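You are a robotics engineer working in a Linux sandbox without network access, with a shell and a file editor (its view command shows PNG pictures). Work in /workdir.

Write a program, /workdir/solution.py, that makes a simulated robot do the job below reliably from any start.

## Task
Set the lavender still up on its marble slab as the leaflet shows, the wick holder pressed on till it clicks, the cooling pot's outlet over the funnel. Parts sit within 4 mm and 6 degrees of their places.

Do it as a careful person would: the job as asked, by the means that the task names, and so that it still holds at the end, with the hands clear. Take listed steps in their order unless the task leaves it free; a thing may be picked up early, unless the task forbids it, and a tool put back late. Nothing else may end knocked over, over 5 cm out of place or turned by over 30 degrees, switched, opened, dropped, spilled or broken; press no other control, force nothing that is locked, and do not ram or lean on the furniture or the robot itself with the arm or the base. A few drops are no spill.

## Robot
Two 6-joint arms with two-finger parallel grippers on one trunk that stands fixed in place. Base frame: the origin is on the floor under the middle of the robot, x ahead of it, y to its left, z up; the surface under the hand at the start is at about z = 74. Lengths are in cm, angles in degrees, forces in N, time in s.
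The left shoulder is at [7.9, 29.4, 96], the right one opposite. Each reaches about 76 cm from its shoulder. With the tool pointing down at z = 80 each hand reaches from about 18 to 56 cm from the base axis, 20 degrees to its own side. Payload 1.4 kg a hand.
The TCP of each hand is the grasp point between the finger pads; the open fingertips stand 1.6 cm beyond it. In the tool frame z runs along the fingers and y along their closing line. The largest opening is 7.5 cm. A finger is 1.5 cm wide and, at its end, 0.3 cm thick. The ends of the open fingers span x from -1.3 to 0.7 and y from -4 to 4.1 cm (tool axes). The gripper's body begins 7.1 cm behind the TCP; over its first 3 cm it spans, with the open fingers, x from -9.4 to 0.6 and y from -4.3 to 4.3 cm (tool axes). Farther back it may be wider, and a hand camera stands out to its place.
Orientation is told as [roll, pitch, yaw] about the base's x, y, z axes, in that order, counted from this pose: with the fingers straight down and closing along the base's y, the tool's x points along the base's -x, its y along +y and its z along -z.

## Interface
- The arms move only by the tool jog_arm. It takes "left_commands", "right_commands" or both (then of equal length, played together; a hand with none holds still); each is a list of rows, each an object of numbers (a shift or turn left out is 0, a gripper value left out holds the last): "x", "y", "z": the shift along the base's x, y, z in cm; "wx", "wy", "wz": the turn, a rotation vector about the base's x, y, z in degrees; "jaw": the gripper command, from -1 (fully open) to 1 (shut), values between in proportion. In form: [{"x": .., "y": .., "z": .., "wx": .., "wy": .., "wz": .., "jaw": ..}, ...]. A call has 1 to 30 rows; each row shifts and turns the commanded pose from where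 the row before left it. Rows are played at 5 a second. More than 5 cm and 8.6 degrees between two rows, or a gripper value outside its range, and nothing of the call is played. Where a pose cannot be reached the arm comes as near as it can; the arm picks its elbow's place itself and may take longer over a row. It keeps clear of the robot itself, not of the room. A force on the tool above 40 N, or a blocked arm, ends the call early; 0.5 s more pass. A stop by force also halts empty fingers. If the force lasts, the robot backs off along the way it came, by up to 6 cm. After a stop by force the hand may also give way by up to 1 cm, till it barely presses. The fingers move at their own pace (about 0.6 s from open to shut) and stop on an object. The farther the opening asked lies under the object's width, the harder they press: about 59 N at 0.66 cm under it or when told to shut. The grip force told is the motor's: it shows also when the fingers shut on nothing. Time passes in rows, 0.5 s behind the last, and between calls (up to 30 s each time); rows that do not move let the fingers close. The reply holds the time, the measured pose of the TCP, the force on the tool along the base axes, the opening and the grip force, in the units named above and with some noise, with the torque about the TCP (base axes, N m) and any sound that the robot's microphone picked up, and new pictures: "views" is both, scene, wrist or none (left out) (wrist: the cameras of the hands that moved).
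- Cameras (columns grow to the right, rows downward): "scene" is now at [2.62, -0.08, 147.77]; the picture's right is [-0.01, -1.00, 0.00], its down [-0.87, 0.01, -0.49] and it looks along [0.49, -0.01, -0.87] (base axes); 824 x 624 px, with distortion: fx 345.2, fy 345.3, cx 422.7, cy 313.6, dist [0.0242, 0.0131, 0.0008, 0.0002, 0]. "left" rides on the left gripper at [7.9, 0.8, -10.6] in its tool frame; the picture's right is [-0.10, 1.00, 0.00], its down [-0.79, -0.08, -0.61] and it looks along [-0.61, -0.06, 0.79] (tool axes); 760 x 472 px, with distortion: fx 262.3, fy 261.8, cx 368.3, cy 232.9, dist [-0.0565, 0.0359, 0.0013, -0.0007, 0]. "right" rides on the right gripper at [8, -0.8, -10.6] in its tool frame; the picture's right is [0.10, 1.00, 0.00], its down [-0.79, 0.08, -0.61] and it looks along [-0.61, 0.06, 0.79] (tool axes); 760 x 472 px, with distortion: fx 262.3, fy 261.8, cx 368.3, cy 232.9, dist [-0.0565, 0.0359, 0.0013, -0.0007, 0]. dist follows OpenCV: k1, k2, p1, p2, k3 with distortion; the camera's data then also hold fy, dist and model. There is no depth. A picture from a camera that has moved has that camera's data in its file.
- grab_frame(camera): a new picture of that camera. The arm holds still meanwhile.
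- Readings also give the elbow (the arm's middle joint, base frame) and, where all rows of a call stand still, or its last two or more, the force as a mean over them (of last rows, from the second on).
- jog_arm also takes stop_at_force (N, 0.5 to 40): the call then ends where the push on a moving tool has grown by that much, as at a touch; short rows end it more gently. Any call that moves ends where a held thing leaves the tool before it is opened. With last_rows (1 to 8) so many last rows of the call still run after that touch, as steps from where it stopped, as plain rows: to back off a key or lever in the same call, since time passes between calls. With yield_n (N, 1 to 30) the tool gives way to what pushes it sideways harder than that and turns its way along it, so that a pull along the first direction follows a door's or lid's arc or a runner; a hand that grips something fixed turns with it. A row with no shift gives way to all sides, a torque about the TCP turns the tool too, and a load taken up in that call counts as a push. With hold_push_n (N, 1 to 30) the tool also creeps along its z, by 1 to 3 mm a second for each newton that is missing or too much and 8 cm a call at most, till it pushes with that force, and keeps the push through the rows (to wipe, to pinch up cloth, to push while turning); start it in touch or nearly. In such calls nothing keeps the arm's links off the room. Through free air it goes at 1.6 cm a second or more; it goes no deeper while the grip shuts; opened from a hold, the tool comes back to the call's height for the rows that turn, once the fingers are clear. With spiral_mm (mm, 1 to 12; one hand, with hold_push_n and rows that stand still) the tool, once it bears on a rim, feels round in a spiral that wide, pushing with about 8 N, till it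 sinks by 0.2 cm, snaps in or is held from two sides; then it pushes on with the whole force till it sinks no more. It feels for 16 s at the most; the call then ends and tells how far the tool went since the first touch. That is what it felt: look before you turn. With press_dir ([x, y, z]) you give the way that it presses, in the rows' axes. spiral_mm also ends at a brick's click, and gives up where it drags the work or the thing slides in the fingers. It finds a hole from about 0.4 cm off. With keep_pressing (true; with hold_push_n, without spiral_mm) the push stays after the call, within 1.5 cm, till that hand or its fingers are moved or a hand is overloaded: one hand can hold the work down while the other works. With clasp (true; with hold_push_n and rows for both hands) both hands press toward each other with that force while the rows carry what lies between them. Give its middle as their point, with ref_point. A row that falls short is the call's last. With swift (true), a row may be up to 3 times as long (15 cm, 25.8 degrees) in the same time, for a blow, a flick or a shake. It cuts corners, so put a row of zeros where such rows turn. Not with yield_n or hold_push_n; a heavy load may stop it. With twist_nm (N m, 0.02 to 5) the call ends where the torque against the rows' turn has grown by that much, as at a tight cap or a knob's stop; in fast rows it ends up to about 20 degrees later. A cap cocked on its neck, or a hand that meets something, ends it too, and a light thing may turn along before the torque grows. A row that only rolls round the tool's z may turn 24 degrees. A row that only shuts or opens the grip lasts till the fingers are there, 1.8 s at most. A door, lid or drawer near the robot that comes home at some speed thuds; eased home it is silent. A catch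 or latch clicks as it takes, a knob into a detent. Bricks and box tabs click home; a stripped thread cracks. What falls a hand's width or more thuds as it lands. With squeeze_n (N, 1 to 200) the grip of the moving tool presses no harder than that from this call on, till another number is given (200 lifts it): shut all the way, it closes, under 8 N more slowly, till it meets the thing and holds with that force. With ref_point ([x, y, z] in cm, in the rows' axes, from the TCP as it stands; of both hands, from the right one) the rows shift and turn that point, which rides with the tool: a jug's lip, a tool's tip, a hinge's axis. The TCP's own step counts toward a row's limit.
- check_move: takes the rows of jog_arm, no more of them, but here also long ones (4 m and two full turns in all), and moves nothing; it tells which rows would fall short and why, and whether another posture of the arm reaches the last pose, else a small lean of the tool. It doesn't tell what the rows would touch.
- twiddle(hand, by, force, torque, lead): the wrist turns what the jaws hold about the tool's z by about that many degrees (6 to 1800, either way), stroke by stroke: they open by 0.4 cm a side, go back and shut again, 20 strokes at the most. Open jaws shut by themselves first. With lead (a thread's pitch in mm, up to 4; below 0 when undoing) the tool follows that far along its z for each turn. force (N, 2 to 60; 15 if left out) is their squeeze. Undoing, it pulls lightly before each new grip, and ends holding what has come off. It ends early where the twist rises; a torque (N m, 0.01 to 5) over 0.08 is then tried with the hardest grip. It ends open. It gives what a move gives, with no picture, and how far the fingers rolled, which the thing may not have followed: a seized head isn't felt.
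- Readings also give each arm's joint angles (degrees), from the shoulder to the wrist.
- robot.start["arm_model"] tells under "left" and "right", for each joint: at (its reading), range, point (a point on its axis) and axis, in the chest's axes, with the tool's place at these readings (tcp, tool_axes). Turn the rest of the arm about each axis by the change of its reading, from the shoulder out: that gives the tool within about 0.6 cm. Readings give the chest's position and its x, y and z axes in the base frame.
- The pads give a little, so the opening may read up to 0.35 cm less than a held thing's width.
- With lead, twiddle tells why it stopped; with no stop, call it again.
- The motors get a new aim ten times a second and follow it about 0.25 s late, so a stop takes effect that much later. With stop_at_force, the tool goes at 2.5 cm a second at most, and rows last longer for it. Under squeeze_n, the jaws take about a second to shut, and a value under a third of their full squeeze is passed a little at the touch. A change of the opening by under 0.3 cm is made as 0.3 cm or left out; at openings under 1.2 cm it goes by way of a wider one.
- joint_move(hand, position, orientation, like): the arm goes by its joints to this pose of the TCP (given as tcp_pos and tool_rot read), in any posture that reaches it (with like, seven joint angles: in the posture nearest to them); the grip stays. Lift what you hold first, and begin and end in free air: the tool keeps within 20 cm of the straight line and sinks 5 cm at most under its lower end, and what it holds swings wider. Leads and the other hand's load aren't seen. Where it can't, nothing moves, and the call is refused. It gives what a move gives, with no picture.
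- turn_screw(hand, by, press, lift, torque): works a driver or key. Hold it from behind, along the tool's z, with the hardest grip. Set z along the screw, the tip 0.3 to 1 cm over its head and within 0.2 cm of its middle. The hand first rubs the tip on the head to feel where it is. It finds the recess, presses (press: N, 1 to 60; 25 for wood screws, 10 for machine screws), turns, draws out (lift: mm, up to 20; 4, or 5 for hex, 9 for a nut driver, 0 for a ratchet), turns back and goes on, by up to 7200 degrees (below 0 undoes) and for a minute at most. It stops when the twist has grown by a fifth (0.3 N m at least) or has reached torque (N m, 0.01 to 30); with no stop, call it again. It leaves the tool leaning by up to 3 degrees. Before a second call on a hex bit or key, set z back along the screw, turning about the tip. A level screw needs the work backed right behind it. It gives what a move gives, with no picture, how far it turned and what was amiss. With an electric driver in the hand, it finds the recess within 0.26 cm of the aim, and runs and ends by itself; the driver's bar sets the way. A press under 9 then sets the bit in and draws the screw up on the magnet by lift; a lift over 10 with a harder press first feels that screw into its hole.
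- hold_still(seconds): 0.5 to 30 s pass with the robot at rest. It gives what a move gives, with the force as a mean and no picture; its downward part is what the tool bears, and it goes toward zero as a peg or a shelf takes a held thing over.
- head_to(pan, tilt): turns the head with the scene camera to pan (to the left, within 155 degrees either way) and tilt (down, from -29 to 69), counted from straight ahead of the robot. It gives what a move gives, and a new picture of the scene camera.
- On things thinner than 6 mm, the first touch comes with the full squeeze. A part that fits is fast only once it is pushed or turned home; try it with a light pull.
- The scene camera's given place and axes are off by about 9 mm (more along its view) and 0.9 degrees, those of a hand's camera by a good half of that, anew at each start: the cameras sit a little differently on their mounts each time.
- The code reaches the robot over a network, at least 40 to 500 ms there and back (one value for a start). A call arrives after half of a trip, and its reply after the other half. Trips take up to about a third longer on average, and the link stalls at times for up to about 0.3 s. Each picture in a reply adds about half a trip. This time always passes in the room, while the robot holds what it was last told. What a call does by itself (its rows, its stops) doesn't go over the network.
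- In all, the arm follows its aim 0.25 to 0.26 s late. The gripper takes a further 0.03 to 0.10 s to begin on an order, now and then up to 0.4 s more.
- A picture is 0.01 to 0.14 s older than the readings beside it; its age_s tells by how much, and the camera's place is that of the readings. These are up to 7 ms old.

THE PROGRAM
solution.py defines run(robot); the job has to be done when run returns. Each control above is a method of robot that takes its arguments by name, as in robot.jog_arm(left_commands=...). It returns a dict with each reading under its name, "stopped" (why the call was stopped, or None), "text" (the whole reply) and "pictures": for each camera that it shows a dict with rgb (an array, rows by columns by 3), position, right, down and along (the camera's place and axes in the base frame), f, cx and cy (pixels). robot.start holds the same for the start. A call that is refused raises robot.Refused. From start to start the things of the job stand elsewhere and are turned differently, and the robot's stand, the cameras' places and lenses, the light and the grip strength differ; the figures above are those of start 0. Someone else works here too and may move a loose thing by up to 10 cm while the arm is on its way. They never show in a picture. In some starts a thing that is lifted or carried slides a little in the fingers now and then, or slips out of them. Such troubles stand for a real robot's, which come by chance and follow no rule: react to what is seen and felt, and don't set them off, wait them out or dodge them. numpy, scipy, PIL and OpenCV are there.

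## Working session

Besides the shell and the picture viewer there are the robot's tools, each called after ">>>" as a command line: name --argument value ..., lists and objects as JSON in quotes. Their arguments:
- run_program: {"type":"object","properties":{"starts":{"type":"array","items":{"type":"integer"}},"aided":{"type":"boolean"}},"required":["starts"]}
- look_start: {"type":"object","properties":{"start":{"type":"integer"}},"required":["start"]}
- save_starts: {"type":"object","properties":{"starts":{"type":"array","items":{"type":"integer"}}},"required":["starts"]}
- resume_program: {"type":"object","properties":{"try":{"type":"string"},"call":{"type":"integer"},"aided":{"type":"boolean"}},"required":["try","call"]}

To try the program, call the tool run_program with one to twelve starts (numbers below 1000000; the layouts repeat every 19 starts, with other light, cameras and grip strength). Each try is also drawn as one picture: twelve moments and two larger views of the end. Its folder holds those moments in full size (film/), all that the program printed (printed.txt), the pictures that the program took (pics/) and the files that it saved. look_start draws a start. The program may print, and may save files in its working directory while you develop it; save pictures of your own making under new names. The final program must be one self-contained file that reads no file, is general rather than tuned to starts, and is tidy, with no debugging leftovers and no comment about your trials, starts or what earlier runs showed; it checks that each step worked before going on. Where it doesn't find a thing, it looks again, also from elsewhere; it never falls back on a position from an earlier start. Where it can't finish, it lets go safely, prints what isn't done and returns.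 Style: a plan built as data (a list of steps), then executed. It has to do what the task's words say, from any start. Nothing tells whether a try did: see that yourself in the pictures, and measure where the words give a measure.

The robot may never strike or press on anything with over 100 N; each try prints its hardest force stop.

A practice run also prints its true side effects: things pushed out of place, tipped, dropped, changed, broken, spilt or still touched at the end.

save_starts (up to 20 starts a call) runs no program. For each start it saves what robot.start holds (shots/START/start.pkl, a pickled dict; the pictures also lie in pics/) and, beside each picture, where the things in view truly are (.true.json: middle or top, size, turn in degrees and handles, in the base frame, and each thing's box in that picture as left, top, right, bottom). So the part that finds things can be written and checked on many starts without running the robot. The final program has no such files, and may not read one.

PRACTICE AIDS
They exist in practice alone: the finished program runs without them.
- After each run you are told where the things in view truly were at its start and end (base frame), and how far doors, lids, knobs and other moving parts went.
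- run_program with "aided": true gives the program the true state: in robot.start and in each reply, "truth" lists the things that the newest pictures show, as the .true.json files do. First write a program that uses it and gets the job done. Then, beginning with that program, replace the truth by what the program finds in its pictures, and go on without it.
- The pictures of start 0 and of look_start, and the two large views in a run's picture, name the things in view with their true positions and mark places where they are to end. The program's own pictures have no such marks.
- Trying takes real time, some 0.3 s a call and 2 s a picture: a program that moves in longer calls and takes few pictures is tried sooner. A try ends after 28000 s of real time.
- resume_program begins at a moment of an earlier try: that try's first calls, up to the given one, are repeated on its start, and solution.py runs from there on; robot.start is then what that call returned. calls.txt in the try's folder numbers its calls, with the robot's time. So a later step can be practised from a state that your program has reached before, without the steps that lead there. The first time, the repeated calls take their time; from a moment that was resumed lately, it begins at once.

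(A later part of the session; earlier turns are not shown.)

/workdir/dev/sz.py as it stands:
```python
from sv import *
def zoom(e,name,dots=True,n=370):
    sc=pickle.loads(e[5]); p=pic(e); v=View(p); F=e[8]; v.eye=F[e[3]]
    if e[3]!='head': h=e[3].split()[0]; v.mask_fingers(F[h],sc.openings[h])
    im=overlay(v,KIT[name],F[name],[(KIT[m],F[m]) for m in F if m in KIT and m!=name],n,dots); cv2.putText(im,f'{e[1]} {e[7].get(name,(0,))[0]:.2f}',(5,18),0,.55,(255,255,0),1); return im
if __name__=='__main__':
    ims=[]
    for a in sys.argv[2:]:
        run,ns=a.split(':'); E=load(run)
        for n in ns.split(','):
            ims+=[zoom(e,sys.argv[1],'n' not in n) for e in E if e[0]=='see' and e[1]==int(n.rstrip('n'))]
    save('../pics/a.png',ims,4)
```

>>> run_program --starts '[29,32,33,34,35,36,37]' --aided true

```text
start 29: the program ran to its end; ended at 366 s after 100 calls; force stops 0; side effects: none; picture: runs/035_start29/film.png
truly, at the start (base frame, cm): marble slab middle [46.1, -13.7, 75.0], turned -87.0 degrees; spirit burner middle [43.3, 40.5, 75.6], turned -68.0 degrees; iron trivet middle [44.1, 14.3, 76.9], turned 82.0 degrees; copper boiler middle [56.3, 14.7, 77.7], turned -88.0 degrees; copper column middle [67.9, 27.1, 76.8], turned 163.0 degrees; lavender sieve middle [33.0, 22.7, 77.0], turned 168.0 degrees; onion dome middle [55.5, 26.1, 77.3], turned 91.0 degrees; scent flask middle [42.3, -37.6, 76.5], turned -73.0 degrees; little funnel middle [50.5, -37.7, 75.4], turned -24.0 degrees; walnut pedestal middle [33.2, -23.1, 77.5], turned -175.0 degrees; cooling pot middle [61.5, -18.0, 77.7], turned 68.0 degrees; cooling coil middle [36.3, -53.1, 79.2], turned -56.0 degrees; swan neck pipe middle [63.5, -43.0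, 79.4], turned -90.0 degrees; still thermometer middle [76.6, -38.8, 75.1], turned 100.0 degrees; wick holder middle [61.1, 0.0, 74.9], turned -10.0 degrees; pipe holder middle [61.0, -43.0, 77.2], turned -90.0 degrees
truly, at the end (base frame, cm): marble slab middle [46.1, -13.7, 75.0], turned -87.0 degrees; iron trivet middle [44.1, 14.3, 76.9], turned 82.0 degrees; copper boiler middle [56.2, 14.6, 77.7], turned -87.0 degrees; copper column middle [69.1, 26.2, 76.8], turned 162.0 degrees; lavender sieve middle [33.0, 22.7, 77.0], turned 168.0 degrees; onion dome middle [55.5, 26.1, 77.3], turned 91.0 degrees; scent flask middle [42.3, -37.6, 76.5], turned -73.0 degrees; little funnel middle [50.5, -37.7, 75.4], turned -24.0 degrees; walnut pedestal middle [33.2, -23.1, 77.5], turned -175.0 degrees; cooling pot middle [61.5, -18.0, 77.7], turned 68.0 degrees; cooling coil middle [36.3, -53.1, 79.2], turned -56.0 degrees; swan neck pipe middle [63.5, -43.0, 79.4], turned -90.0 degrees; still thermometer middle [76.6, -38.8, 75.1], turned 100.0 degrees; wick holder middle [61.1, 0.0, 74.9], turned -10.0 degrees
[33] Trouble with the burner: the held thing left the tool (practice).
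[78] Trouble with the burner: the burner stands elsewhere than it seemed.
[82] Trouble with the burner: the burner stands elsewhere than it seemed.
[89] Trouble with the burner: the fingers did not close on the burner as they should.
[96] Trouble with the burner: no arm can take the burner to its place.
[96] Trouble with the burner: no arm can take the burner to its place.
[96] Trouble with the burner: no arm can take the burner to its place.
[96] Trouble with the burner: no arm can take the burner to its place.
[96] Trouble with the burner: no arm can take the burner to its place.
[96] Trouble with the burner: no arm can take the burner to its place.
[96] Trouble with the burner: no arm can take the burner to its place.
[96] Trouble with the burner: no arm can take the burner to its place.
[96] Stopped: the burner does not get to its place.
[98] Not done: burner onto slab, wick holder onto burner, trivet onto slab, boiler onto trivet, column onto boiler, sieve onto column, dome onto column, flask onto slab, funnel onto flask, pedestal onto slab, pot onto pedestal, coil onto pot, pipe onto dome, thermometer onto pipe.
calls 98 sim 366.2 real 1239

start 32: the program ran to its end; ended at 921 s after 425 calls; force stops 0; side effects: none; picture: runs/035_start32/film.png
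truly, at the start (base frame, cm): marble slab middle [44.3, -12.5, 75.0], turned -133.0 degrees; spirit burner middle [50.3, 33.0, 75.6], turned 138.0 degrees; iron trivet middle [35.8, 21.9, 76.9], turned -46.0 degrees; copper boiler middle [50.1, 13.0, 77.7], turned -18.0 degrees; copper column middle [33.4, 38.6, 76.8], turned 156.0 degrees; lavender sieve middle [64.2, 37.2, 77.0], turned 130.0 degrees; onion dome middle [43.5, 44.6, 77.3], turned -175.0 degrees; scent flask middle [60.5, -52.4, 76.5], turned -64.0 degrees; little funnel middle [66.0, -23.7, 75.4], turned -39.0 degrees; walnut pedestal middle [38.5, -39.3, 77.5], turned 31.0 degrees; cooling pot middle [54.5, -38.5, 77.7], turned -108.0 degrees; cooling coil middle [39.0, -56.8, 79.2], turned 59.0 degrees; swan neck pipe middle [76.8, -40.0, 79.4], turned -86.0 degrees; still thermometer middle [52.1, -55.5, 75.1], turned 155.0 degrees; wick holder middle [57.0, 24.2, 74.9], turned -36.0 degrees
truly, at the end (base frame, cm): 
[225] Trouble with the pot: the held thing left the tool (practice).
[412] Trouble with the thermometer: the thermometer does not go into its seat.
[413] Trouble with the pipe: the thermometer hangs so that it can't be put in its place.
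[414] Trouble with the pipe: the thermometer hangs so that it can't be put in its place.
[415] Trouble with the pipe: the thermometer hangs so that it can't be put in its place.
[416] Trouble with the pipe: the thermometer hangs so that it can't be put in its place.
[417] Trouble with the pipe: the thermometer hangs so that it can't be put in its place.
[417] Trouble with the pipe: out of the right arm's reach.
[417] Trouble with the pipe: out of the right arm's reach.
[417] Trouble with the pipe: out of the right arm's reach.
[417] Trouble with the pipe: out of the right arm's reach.
[417] Stopped: the pipe does not get to its place.
[423] Not done: pipe onto dome, thermometer onto pipe.
calls 423 sim 921.3 real 4426

start 33: the program ran to its end; ended at 758 s after 298 calls; force stops 0; side effects: none; picture: runs/035_start33/film.png
truly, at the start (base frame, cm): marble slab middle [50.8, -14.6, 75.0], turned -88.0 degrees; spirit burner middle [37.6, 1.7, 75.6], turned 8.0 degrees; iron trivet middle [37.4, 22.1, 76.9], turned -86.0 degrees; copper boiler middle [68.0, -9.2, 77.7], turned -7.0 degrees; copper column middle [71.8, 19.2, 76.8], turned -81.0 degrees; lavender sieve middle [45.9, 7.8, 77.0], turned -143.0 degrees; onion dome middle [52.5, 31.4, 77.3], turned -157.0 degrees; scent flask middle [68.9, -29.5, 76.5], turned 40.0 degrees; little funnel middle [68.2, -23.0, 75.4], turned -94.0 degrees; walnut pedestal middle [41.6, -52.2, 77.5], turned 27.0 degrees; cooling pot middle [37.6, -22.1, 77.7], turned 95.0 degrees; cooling coil middle [51.3, -44.2, 79.2], turned -98.0 degrees; swan neck pipe middle [65.4, -44.2, 79.4], turned -102.0 degrees; still thermometer middle [50.1, -36.8, 75.1], turned -49.0 degrees; wick holder middle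 [49.1, 16.1, 74.9], turned -83.0 degrees; pipe holder middle [62.9, -43.7, 77.2], turned -102.0 degrees
truly, at the end (base frame, cm): marble slab middle [50.8, -14.6, 75.0], turned -88.0 degrees; spirit burner middle [50.5, -5.3, 77.0], turned -12.0 degrees; iron trivet middle [50.3, -5.3, 78.3], turned -178.0 degrees; copper boiler middle [50.3, -5.3, 84.1], turned -18.0 degrees; copper column middle [50.4, -5.3, 89.4], turned -112.0 degrees; onion dome middle [50.4, -5.3, 94.6], turned 129.0 degrees; scent flask middle [51.2, -26.0, 77.9], turned 80.0 degrees; little funnel middle [51.3, -26.0, 80.6], turned -78.0 degrees; walnut pedestal middle [51.0, -18.7, 78.9], turned 88.0 degrees; cooling pot middle [51.0, -20.7, 85.5], turned -88.0 degrees; cooling coil middle [51.0, -18.7, 87.9], turned -67.0 degrees; swan neck pipe middle [50.6, -12.0, 96.7], turned -87.0 degrees; still thermometer middle [53.6, -31.3, 75.8], turned 121.0 degrees
[127] Trouble with the sieve: the held thing left the tool (practice).
[283] Trouble with the thermometer: the held thing left the tool (practice).
[292] Trouble with the thermometer: no arm can take the thermometer to its place.
[292] Trouble with the thermometer: no arm can take the thermometer to its place.
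[292] Trouble with the thermometer: no arm can take the thermometer to its place.
[292] Trouble with the thermometer: no arm can take the thermometer to its place.
[292] Trouble with the thermometer: no arm can take the thermometer to its place.
[292] Trouble with the thermometer: no arm can take the thermometer to its place.
[292] Trouble with the thermometer: no arm can take the thermometer to its place.
[292] Trouble with the thermometer: no arm can take the thermometer to its place.
[292] Trouble with the thermometer: no arm can take the thermometer to its place.
[292] Trouble with the thermometer: no arm can take the thermometer to its place.
[292] Trouble with the thermometer: no arm can take the thermometer to its place.
[292] Stopped: the thermometer does not get to its place.
[294] Not done: thermometer onto pipe.
calls 294 sim 757.6 real 3632

start 34: the program ran to its end; ended at 800 s after 338 calls; force stops 0; side effects: none; picture: runs/035_start34/film.png
truly, at the start (base frame, cm): marble slab middle [32.8, -5.7, 75.0], turned -56.0 degrees; spirit burner middle [31.1, 27.1, 75.6], turned -154.0 degrees; iron trivet middle [30.4, 16.9, 76.9], turned -91.0 degrees; copper boiler middle [43.5, 21.5, 77.7], turned 27.0 degrees; copper column middle [31.6, 49.2, 76.8], turned 119.0 degrees; lavender sieve middle [22.8, 36.2, 77.0], turned -81.0 degrees; onion dome middle [42.5, 44.3, 77.3], turned -164.0 degrees; scent flask middle [54.1, -20.5, 76.5], turned 86.0 degrees; little funnel middle [53.1, -5.4, 75.4], turned -92.0 degrees; walnut pedestal middle [31.0, -37.6, 77.5], turned 70.0 degrees; cooling pot middle [41.7, -29.8, 77.7], turned -89.0 degrees; cooling coil middle [37.1, -54.2, 79.2], turned 10.0 degrees; swan neck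 pipe middle [59.2, -38.1, 79.4], turned -88.0 degrees; still thermometer middle [63.8, -21.1, 75.1], turned 80.0 degrees; wick holder middle [55.2, 36.2, 74.9], turned 135.0 degrees; pipe holder middle [56.7, -38.2, 77.2], turned -88.0 degrees
truly, at the end (base frame, cm): marble slab middle [32.8, -5.7, 75.0], turned -56.0 degrees; iron trivet middle [27.5, 2.1, 78.3], turned -56.0 degrees; copper boiler middle [27.5, 2.1, 84.1], turned -9.0 degrees; copper column middle [27.4, 2.0, 89.4], turned -38.0 degrees; onion dome middle [27.3, 1.9, 94.6], turned 131.0 degrees; scent flask middle [39.3, -15.2, 77.9], turned 62.0 degrees; little funnel middle [39.3, -15.2, 80.6], turned -49.0 degrees; walnut pedestal middle [35.1, -9.1, 78.9], turned 164.0 degrees; cooling pot middle [36.2, -10.8, 85.5], turned -57.0 degrees; cooling coil middle [35.2, -9.2, 87.9], turned 79.0 degrees; swan neck pipe middle [31.3, -3.6, 96.7], turned -55.0 degrees; still thermometer middle [27.4, 2.0, 101.5], turned 136.0 degrees; pipe holder middle [56.6, -38.1, 77.2], turned -88.0 degrees
[49] Trouble with the wick holder: the held thing left the tool (practice).
[150] Trouble with the dome: the dome is not where it should be.
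[264] Trouble with the pipe: the held thing left the tool (practice).
[334] The still is set up.
calls 334 sim 799.4 real 3591

start 35: the program ran to its end; ended at 831 s after 336 calls; force stops 0; side effects: none; picture: runs/035_start35/film.png
truly, at the start (base frame, cm): marble slab middle [42.5, -15.0, 75.0], turned -90.0 degrees; spirit burner middle [46.8, 32.1, 75.6], turned -40.0 degrees; iron trivet middle [26.2, -23.2, 76.9], turned -136.0 degrees; copper boiler middle [52.9, 9.1, 77.7], turned -86.0 degrees; copper column middle [56.6, -2.1, 76.8], turned 78.0 degrees; lavender sieve middle [66.6, 19.5, 77.0], turned 87.0 degrees; onion dome middle [34.2, 26.7, 77.3], turned -64.0 degrees; scent flask middle [35.7, -53.4, 76.5], turned 116.0 degrees; little funnel middle [56.6, -32.3, 75.4], turned 114.0 degrees; walnut pedestal middle [43.7, -51.4, 77.5], turned 104.0 degrees; cooling pot middle [36.7, -39.9, 77.7], turned -56.0 degrees; cooling coil middle [42.1, -62.1, 79.2], turned -148.0 degrees; swan neck pipe middle [57.5, -50.1, 79.4], turned -95.0 degrees; still thermometer middle [73.4, -38.7, 75.1], turned -5.0 degrees; wick holder middle [33.0, 9.4, 74.9], turned -35.0 degrees; pipe holder middle [55.0, -49.9, 77.2], turned -95.0 degrees
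truly, at the end (base frame, cm): marble slab middle [42.5, -15.0, 75.0], turned -90.0 degrees; spirit burner middle [42.6, -5.8, 77.0], turned -39.0 degrees; iron trivet middle [42.4, -5.7, 78.3], turned 0.0 degrees; copper boiler middle [42.4, -5.8, 84.1], turned -106.0 degrees; copper column middle [42.5, -5.8, 89.4], turned 58.0 degrees; onion dome middle [42.4, -5.8, 94.6], turned -167.0 degrees; scent flask middle [42.5, -26.3, 77.9], turned 146.0 degrees; little funnel middle [42.5, -26.3, 80.6], turned 169.0 degrees; walnut pedestal middle [42.4, -19.2, 78.9], turned 95.0 degrees; cooling pot middle [42.4, -21.3, 85.5], turned -93.0 degrees; cooling coil middle [42.5, -19.3, 87.9], turned -127.0 degrees; swan neck pipe middle [42.5, -12.5, 96.7], turned -90.0 degrees; still thermometer middle [42.5, -5.7, 101.5], turned 35.0 degrees; pipe holder middle [54.9, -49.8, 77.2], turned -95.0 degrees; spindle holder middle [37.5, 80.5, 76.2], turned -90.0 degrees
[91] Trouble with the boiler: the held thing left the tool (practice).
[265] Trouble with the coil: the held thing left the tool (practice).
[332] The still is set up.
calls 332 sim 830.8 real 3565

start 36: the program ran to its end; ended at 890 s after 360 calls; force stops 0; side effects: none; picture: runs/035_start36/film.png
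truly, at the start (base frame, cm): marble slab middle [44.9, -10.5, 75.0], turned -87.0 degrees; spirit burner middle [51.2, 51.7, 75.6], turned -68.0 degrees; iron trivet middle [33.0, 15.8, 76.9], turned 10.0 degrees; copper boiler middle [47.6, 15.7, 77.7], turned -36.0 degrees; copper column middle [61.1, 29.3, 76.8], turned -148.0 degrees; lavender sieve middle [38.2, 38.3, 77.0], turned -139.0 degrees; onion dome middle [62.4, 14.9, 77.3], turned 153.0 degrees; scent flask middle [68.3, -21.3, 76.5], turned -96.0 degrees; little funnel middle [59.8, -7.6, 75.4], turned -141.0 degrees; walnut pedestal middle [30.3, -22.4, 77.5], turned -9.0 degrees; cooling pot middle [37.4, -43.6, 77.7], turned -101.0 degrees; cooling coil middle [48.7, -44.8, 79.2], turned -118.0 degrees; swan neck pipe middle [62.5, -37.1, 79.4], turned -91.0 degrees; still thermometer middle [44.1, -32.7, 75.1], turned 33.0 degrees; wick holder middle [73.3, 27.7, 74.9], turned -79.0 degrees; pipe holder middle [60.0, -37.1, 77.2], turned -91.0 degrees
truly, at the end (base frame, cm): marble slab middle [44.9, -10.5, 75.0], turned -87.0 degrees; spirit burner middle [44.3, -1.2, 77.0], turned -135.0 degrees; iron trivet middle [44.5, -1.1, 78.3], turned 93.0 degrees; copper boiler middle [44.4, -1.2, 84.1], turned -56.0 degrees; copper column middle [44.4, -1.1, 89.4], turned 169.0 degrees; onion dome middle [44.4, -1.2, 94.6], turned 125.0 degrees; scent flask middle [45.6, -22.0, 77.9], turned -134.0 degrees; little funnel middle [45.6, -21.9, 80.6], turned -140.0 degrees; walnut pedestal middle [45.1, -14.8, 78.9], turned -32.0 degrees; cooling pot middle [44.7, -12.8, 85.5], turned 102.0 degrees; cooling coil middle [45.1, -14.7, 87.9], turned -76.0 degrees; swan neck pipe middle [44.8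, -8.0, 96.7], turned -86.0 degrees; still thermometer middle [44.3, -1.3, 101.5], turned 16.0 degrees; pipe holder middle [60.0, -37.1, 77.2], turned -91.0 degrees
[51] Trouble with the wick holder: the wick holder hangs so that it can't be put in its place.
[53] Trouble with the wick holder: the wick holder hangs so that it can't be put in its place.
[140] Trouble with the sieve: the sieve is not where it should be.
[206] Trouble with the funnel: the held thing left the tool (practice).
[257] Trouble with the pedestal: the held thing left the tool (practice).
[356] The still is set up.
calls 356 sim 890.0 real 3557

start 37: the program ran to its end; ended at 976 s after 386 calls; force stops 0; side effects: hs thermometer on the floor; picture: runs/035_start37/film.png
truly, at the start (base frame, cm): marble slab middle [48.6, -7.8, 75.0], turned -45.0 degrees; spirit burner middle [69.6, 23.7, 75.6], turned 70.0 degrees; iron trivet middle [42.4, 14.9, 76.9], turned -11.0 degrees; copper boiler middle [56.8, 19.5, 77.7], turned 29.0 degrees; copper column middle [46.3, 32.6, 76.8], turned 23.0 degrees; lavender sieve middle [36.1, 33.9, 77.0], turned -138.0 degrees; onion dome middle [38.1, 48.2, 77.3], turned -86.0 degrees; scent flask middle [30.6, -30.0, 76.5], turned -148.0 degrees; little funnel middle [49.6, -54.6, 75.4], turned 29.0 degrees; walnut pedestal middle [39.5, -31.2, 77.5], turned -97.0 degrees; cooling pot middle [49.6, -32.6, 77.7], turned -100.0 degrees; cooling coil middle [50.3, -45.2, 79.2], turned 124.0 degrees; swan neck pipe middle [64.8, -38.4, 79.4], turned -82.0 degrees; still thermometer middle [38.4, -46.0, 75.1], turned -1.0 degrees; wick holder middle [53.4, 37.9, 74.9], turned 32.0 degrees; pipe holder middle [62.3, -38.8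, 77.2], turned -82.0 degrees
truly, at the end (base frame, cm): marble slab middle [48.6, -7.8, 75.0], turned -45.0 degrees; spirit burner middle [42.1, -1.3, 77.0], turned 73.0 degrees; iron trivet middle [42.0, -1.4, 78.3], turned -47.0 degrees; copper boiler middle [42.0, -1.5, 84.1], turned -2.0 degrees; copper column middle [42.0, -1.5, 89.4], turned -69.0 degrees; onion dome middle [42.0, -1.5, 94.6], turned -98.0 degrees; scent flask middle [56.8, -15.8, 77.9], turned -107.0 degrees; little funnel middle [56.8, -15.8, 80.6], turned 51.0 degrees; walnut pedestal middle [51.7, -10.7, 78.9], turned -141.0 degrees; cooling pot middle [53.1, -12.1, 85.5], turned -46.0 degrees; cooling coil middle [51.7, -10.7, 87.9], turned -176.0 degrees; swan neck pipe middle [51.3, 3.4, 75.3], turned -70.0 degrees; still thermometer middle [21.3, -13.3, 1.5], turned -95.0 degrees
[143] Trouble with the dome: the held thing left the tool (practice).
[177] Trouble with the flask: the held thing left the tool (practice).
[364] Trouble with the thermometer: the thermometer does not go into its seat.
[365] Trouble with the pipe: the thermometer hangs so that it can't be put in its place.
[366] Trouble with the pipe: the thermometer hangs so that it can't be put in its place.
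[367] Trouble with the pipe: the thermometer hangs so that it can't be put in its place.
[368] Trouble with the pipe: the thermometer hangs so that it can't be put in its place.
[369] Trouble with the pipe: the thermometer hangs so that it can't be put in its place.
[370] Trouble with the pipe: the thermometer hangs so that it can't be put in its place.
[371] Trouble with the pipe: the thermometer hangs so that it can't be put in its place.
[372] Trouble with the pipe: the thermometer hangs so that it can't be put in its place.
[373] Trouble with the pipe: the thermometer hangs so that it can't be put in its place.
[374] Trouble with the pipe: the thermometer hangs so that it can't be put in its place.
[375] Trouble with the pipe: the thermometer hangs so that it can't be put in its place.
[375] Stopped: the pipe does not get to its place.
[382] Not done: pipe onto dome, thermometer onto pipe.
calls 382 sim 975.6 real 4787
```

```bash
cd /workdir/dev; cat t38.py; python t38.py 035_start36 pot 0 2>&1 | cut -c1-200 | tail -50
```

```text
from lg import *
run,part=sys.argv[1:3]; E=load(run); last=None
for e in E:
    if e[0]=='plan': t=e[3]; print(e[1],'PLAN',e[2],t.step.onto,t.hand,round(float(180-lean(t.tool))),t.grip.beside)
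    if e[0]=='print': print(e[1],e[3])
    if e[0]=='see' and e[1]>=int(sys.argv[3]):
        _,n,step,cam,p,before,doubts,Q,F,T,stack=e
        if part in T and part in F and 'slab' in F:
            sy=T['slab']['yaw'] if 'slab' in T else sy
            print(n,stack.split('/')[-3:-1],f"true {wrapped(T[part]['yaw']-sy):.0f} est {wrapped(heading(F[part][:3,0])-heading(F['slab'][:3,0])):.1f} q {Q.get(part,(0,))[0]:.2f} tilt {T[part]['tilt']}",T[part]['centre'])
250 PLAN pedestal slab right 15 0.0
252 ['pick', 'sight'] true -14 est -13.7 q 0.45 tilt 0 [37.4, -43.6, 77.7]
253 ['pick', 'sight'] true -14 est 154.4 q 0.62 tilt 0 [37.4, -43.6, 77.7]
256 ['pick', 'watch'] true -14 est 153.8 q 0.39 tilt 0 [37.4, -43.6, 77.7]
257 Trouble with the pedestal: the held thing left the tool (practice).
262 ['find', 'search_from_head'] true -14 est 153.3 q 0.41 tilt 0 [37.4, -43.6, 77.7]
264 ['find', 'track_down'] true -14 est 153.3 q 0.00 tilt 0 [37.4, -43.6, 77.7]
266 ['find', 'track_down'] true -14 est 153.3 q 0.21 tilt 0 [37.4, -43.6, 77.7]
266 PLAN pedestal slab right 65 0.0
268 ['pick', 'sight'] true -14 est 154.6 q 0.48 tilt 0 [37.4, -43.6, 77.7]
269 ['pick', 'sight'] true -14 est 154.6 q 0.29 tilt 0 [37.4, -43.6, 77.7]
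272 ['pick', 'watch'] true -14 est 154.7 q 0.43 tilt 0 [37.4, -43.6, 77.7]
273 ['carry', 'watch'] true -14 est 154.7 q 0.00 tilt 0 [37.4, -43.6, 77.7]
274 ['lower', 'watch'] true -14 est 154.7 q 0.00 tilt 0 [37.4, -43.6, 77.7]
279 ['lower', 'watch'] true -14 est 154.6 q 0.00 tilt 0 [37.4, -43.6, 77.7]
282 ['place', 'sight'] true -14 est 154.6 q 0.28 tilt 0 [37.4, -43.6, 77.7]
282 PLAN pot pedestal right 15 3.27
284 ['pick', 'sight'] true -14 est 154.6 q 0.48 tilt 0 [37.4, -43.6, 77.7]
285 ['pick', 'sight'] true -14 est 154.7 q 0.51 tilt 0 [37.4, -43.6, 77.7]
289 ['pick', 'watch'] true -12 est 158.4 q 0.52 tilt 2 [37.8, -43.8, 82.2]
291 ['carry', 'watch'] true -170 est 0.6 q 0.49 tilt 1 [44.2, -13.3, 88.0]
292 ['lower', 'watch'] true -170 est 0.3 q 0.46 tilt 0 [44.7, -12.8, 86.7]
296 ['lower', 'watch'] true -172 est 0.2 q 0.46 tilt 1 [44.6, -12.7, 85.7]
299 ['place', 'sight'] true -171 est 0.5 q 0.61 tilt 0 [44.7, -12.8, 85.5]
299 PLAN coil pot right 25 0.0
301 ['pick', 'sight'] true -171 est 0.5 q 0.00 tilt 0 [44.7, -12.8, 85.5]
302 ['pick', 'sight'] true -171 est 0.5 q 0.00 tilt 0 [44.7, -12.8, 85.5]
305 ['pick', 'watch'] true -171 est 0.5 q 0.00 tilt 0 [44.7, -12.8, 85.5]
306 ['carry', 'watch'] true -171 est 0.6 q 0.41 tilt 0 [44.7, -12.8, 85.5]
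307 ['lower', 'watch'] true -171 est 0.6 q 0.51 tilt 0 [44.7, -12.8, 85.5]
316 ['lower', 'watch'] true -171 est 0.6 q 0.45 tilt 0 [44.7, -12.8, 85.5]
319 ['place', 'sight'] true -171 est 0.6 q 0.43 tilt 0 [44.7, -12.8, 85.5]
319 PLAN pipe dome right 47 0.0
321 ['pick', 'sight'] true -171 est 0.6 q 0.00 tilt 0 [44.7, -12.8, 85.5]
322 ['pick', 'sight'] true -171 est 0.6 q 0.00 tilt 0 [44.7, -12.8, 85.5]
325 ['pick', 'watch'] true -171 est 0.6 q 0.00 tilt 0 [44.7, -12.8, 85.5]
326 ['carry', 'watch'] true -171 est 0.6 q 0.00 tilt 0 [44.7, -12.8, 85.5]
327 ['lower', 'watch'] true -171 est 0.6 q 0.00 tilt 0 [44.7, -12.8, 85.5]
333 ['lower', 'watch'] true -171 est 0.6 q 0.00 tilt 0 [44.7, -12.8, 85.5]
336 ['place', 'sight'] true -171 est 0.6 q 0.00 tilt 0 [44.7, -12.8, 85.5]
336 PLAN thermometer pipe right 42 0.0
338 ['pick', 'sight'] true -171 est 0.6 q 0.00 tilt 0 [44.7, -12.8, 85.5]
339 ['pick', 'sight'] true -171 est 0.6 q 0.00 tilt 0 [44.7, -12.8, 85.5]
342 ['pick', 'watch'] true -171 est 0.6 q 0.00 tilt 0 [44.7, -12.8, 85.5]
343 ['carry', 'watch'] true -171 est 0.6 q 0.00 tilt 0 [44.7, -12.8, 85.5]
344 ['lower', 'watch'] true -171 est 0.6 q 0.00 tilt 0 [44.7, -12.8, 85.5]
351 ['lower', 'watch'] true -171 est 0.6 q 0.00 tilt 0 [44.7, -12.8, 85.5]
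353 ['place', 'sight'] true -171 est 0.6 q 0.00 tilt 0 [44.7, -12.8, 85.5]
356 ['carry_out', 'search_from_head'] true -171 est 0.6 q 0.36 tilt 0 [44.7, -12.8, 85.5]
356 The still is set up.
```

```bash
cd /workdir/dev && export OMP_NUM_THREADS=1 OPENBLAS_NUM_THREADS=1; python sz.py pot 035_start36:252,253,284,285,289,291,299,356
```

```text
(no output)
```

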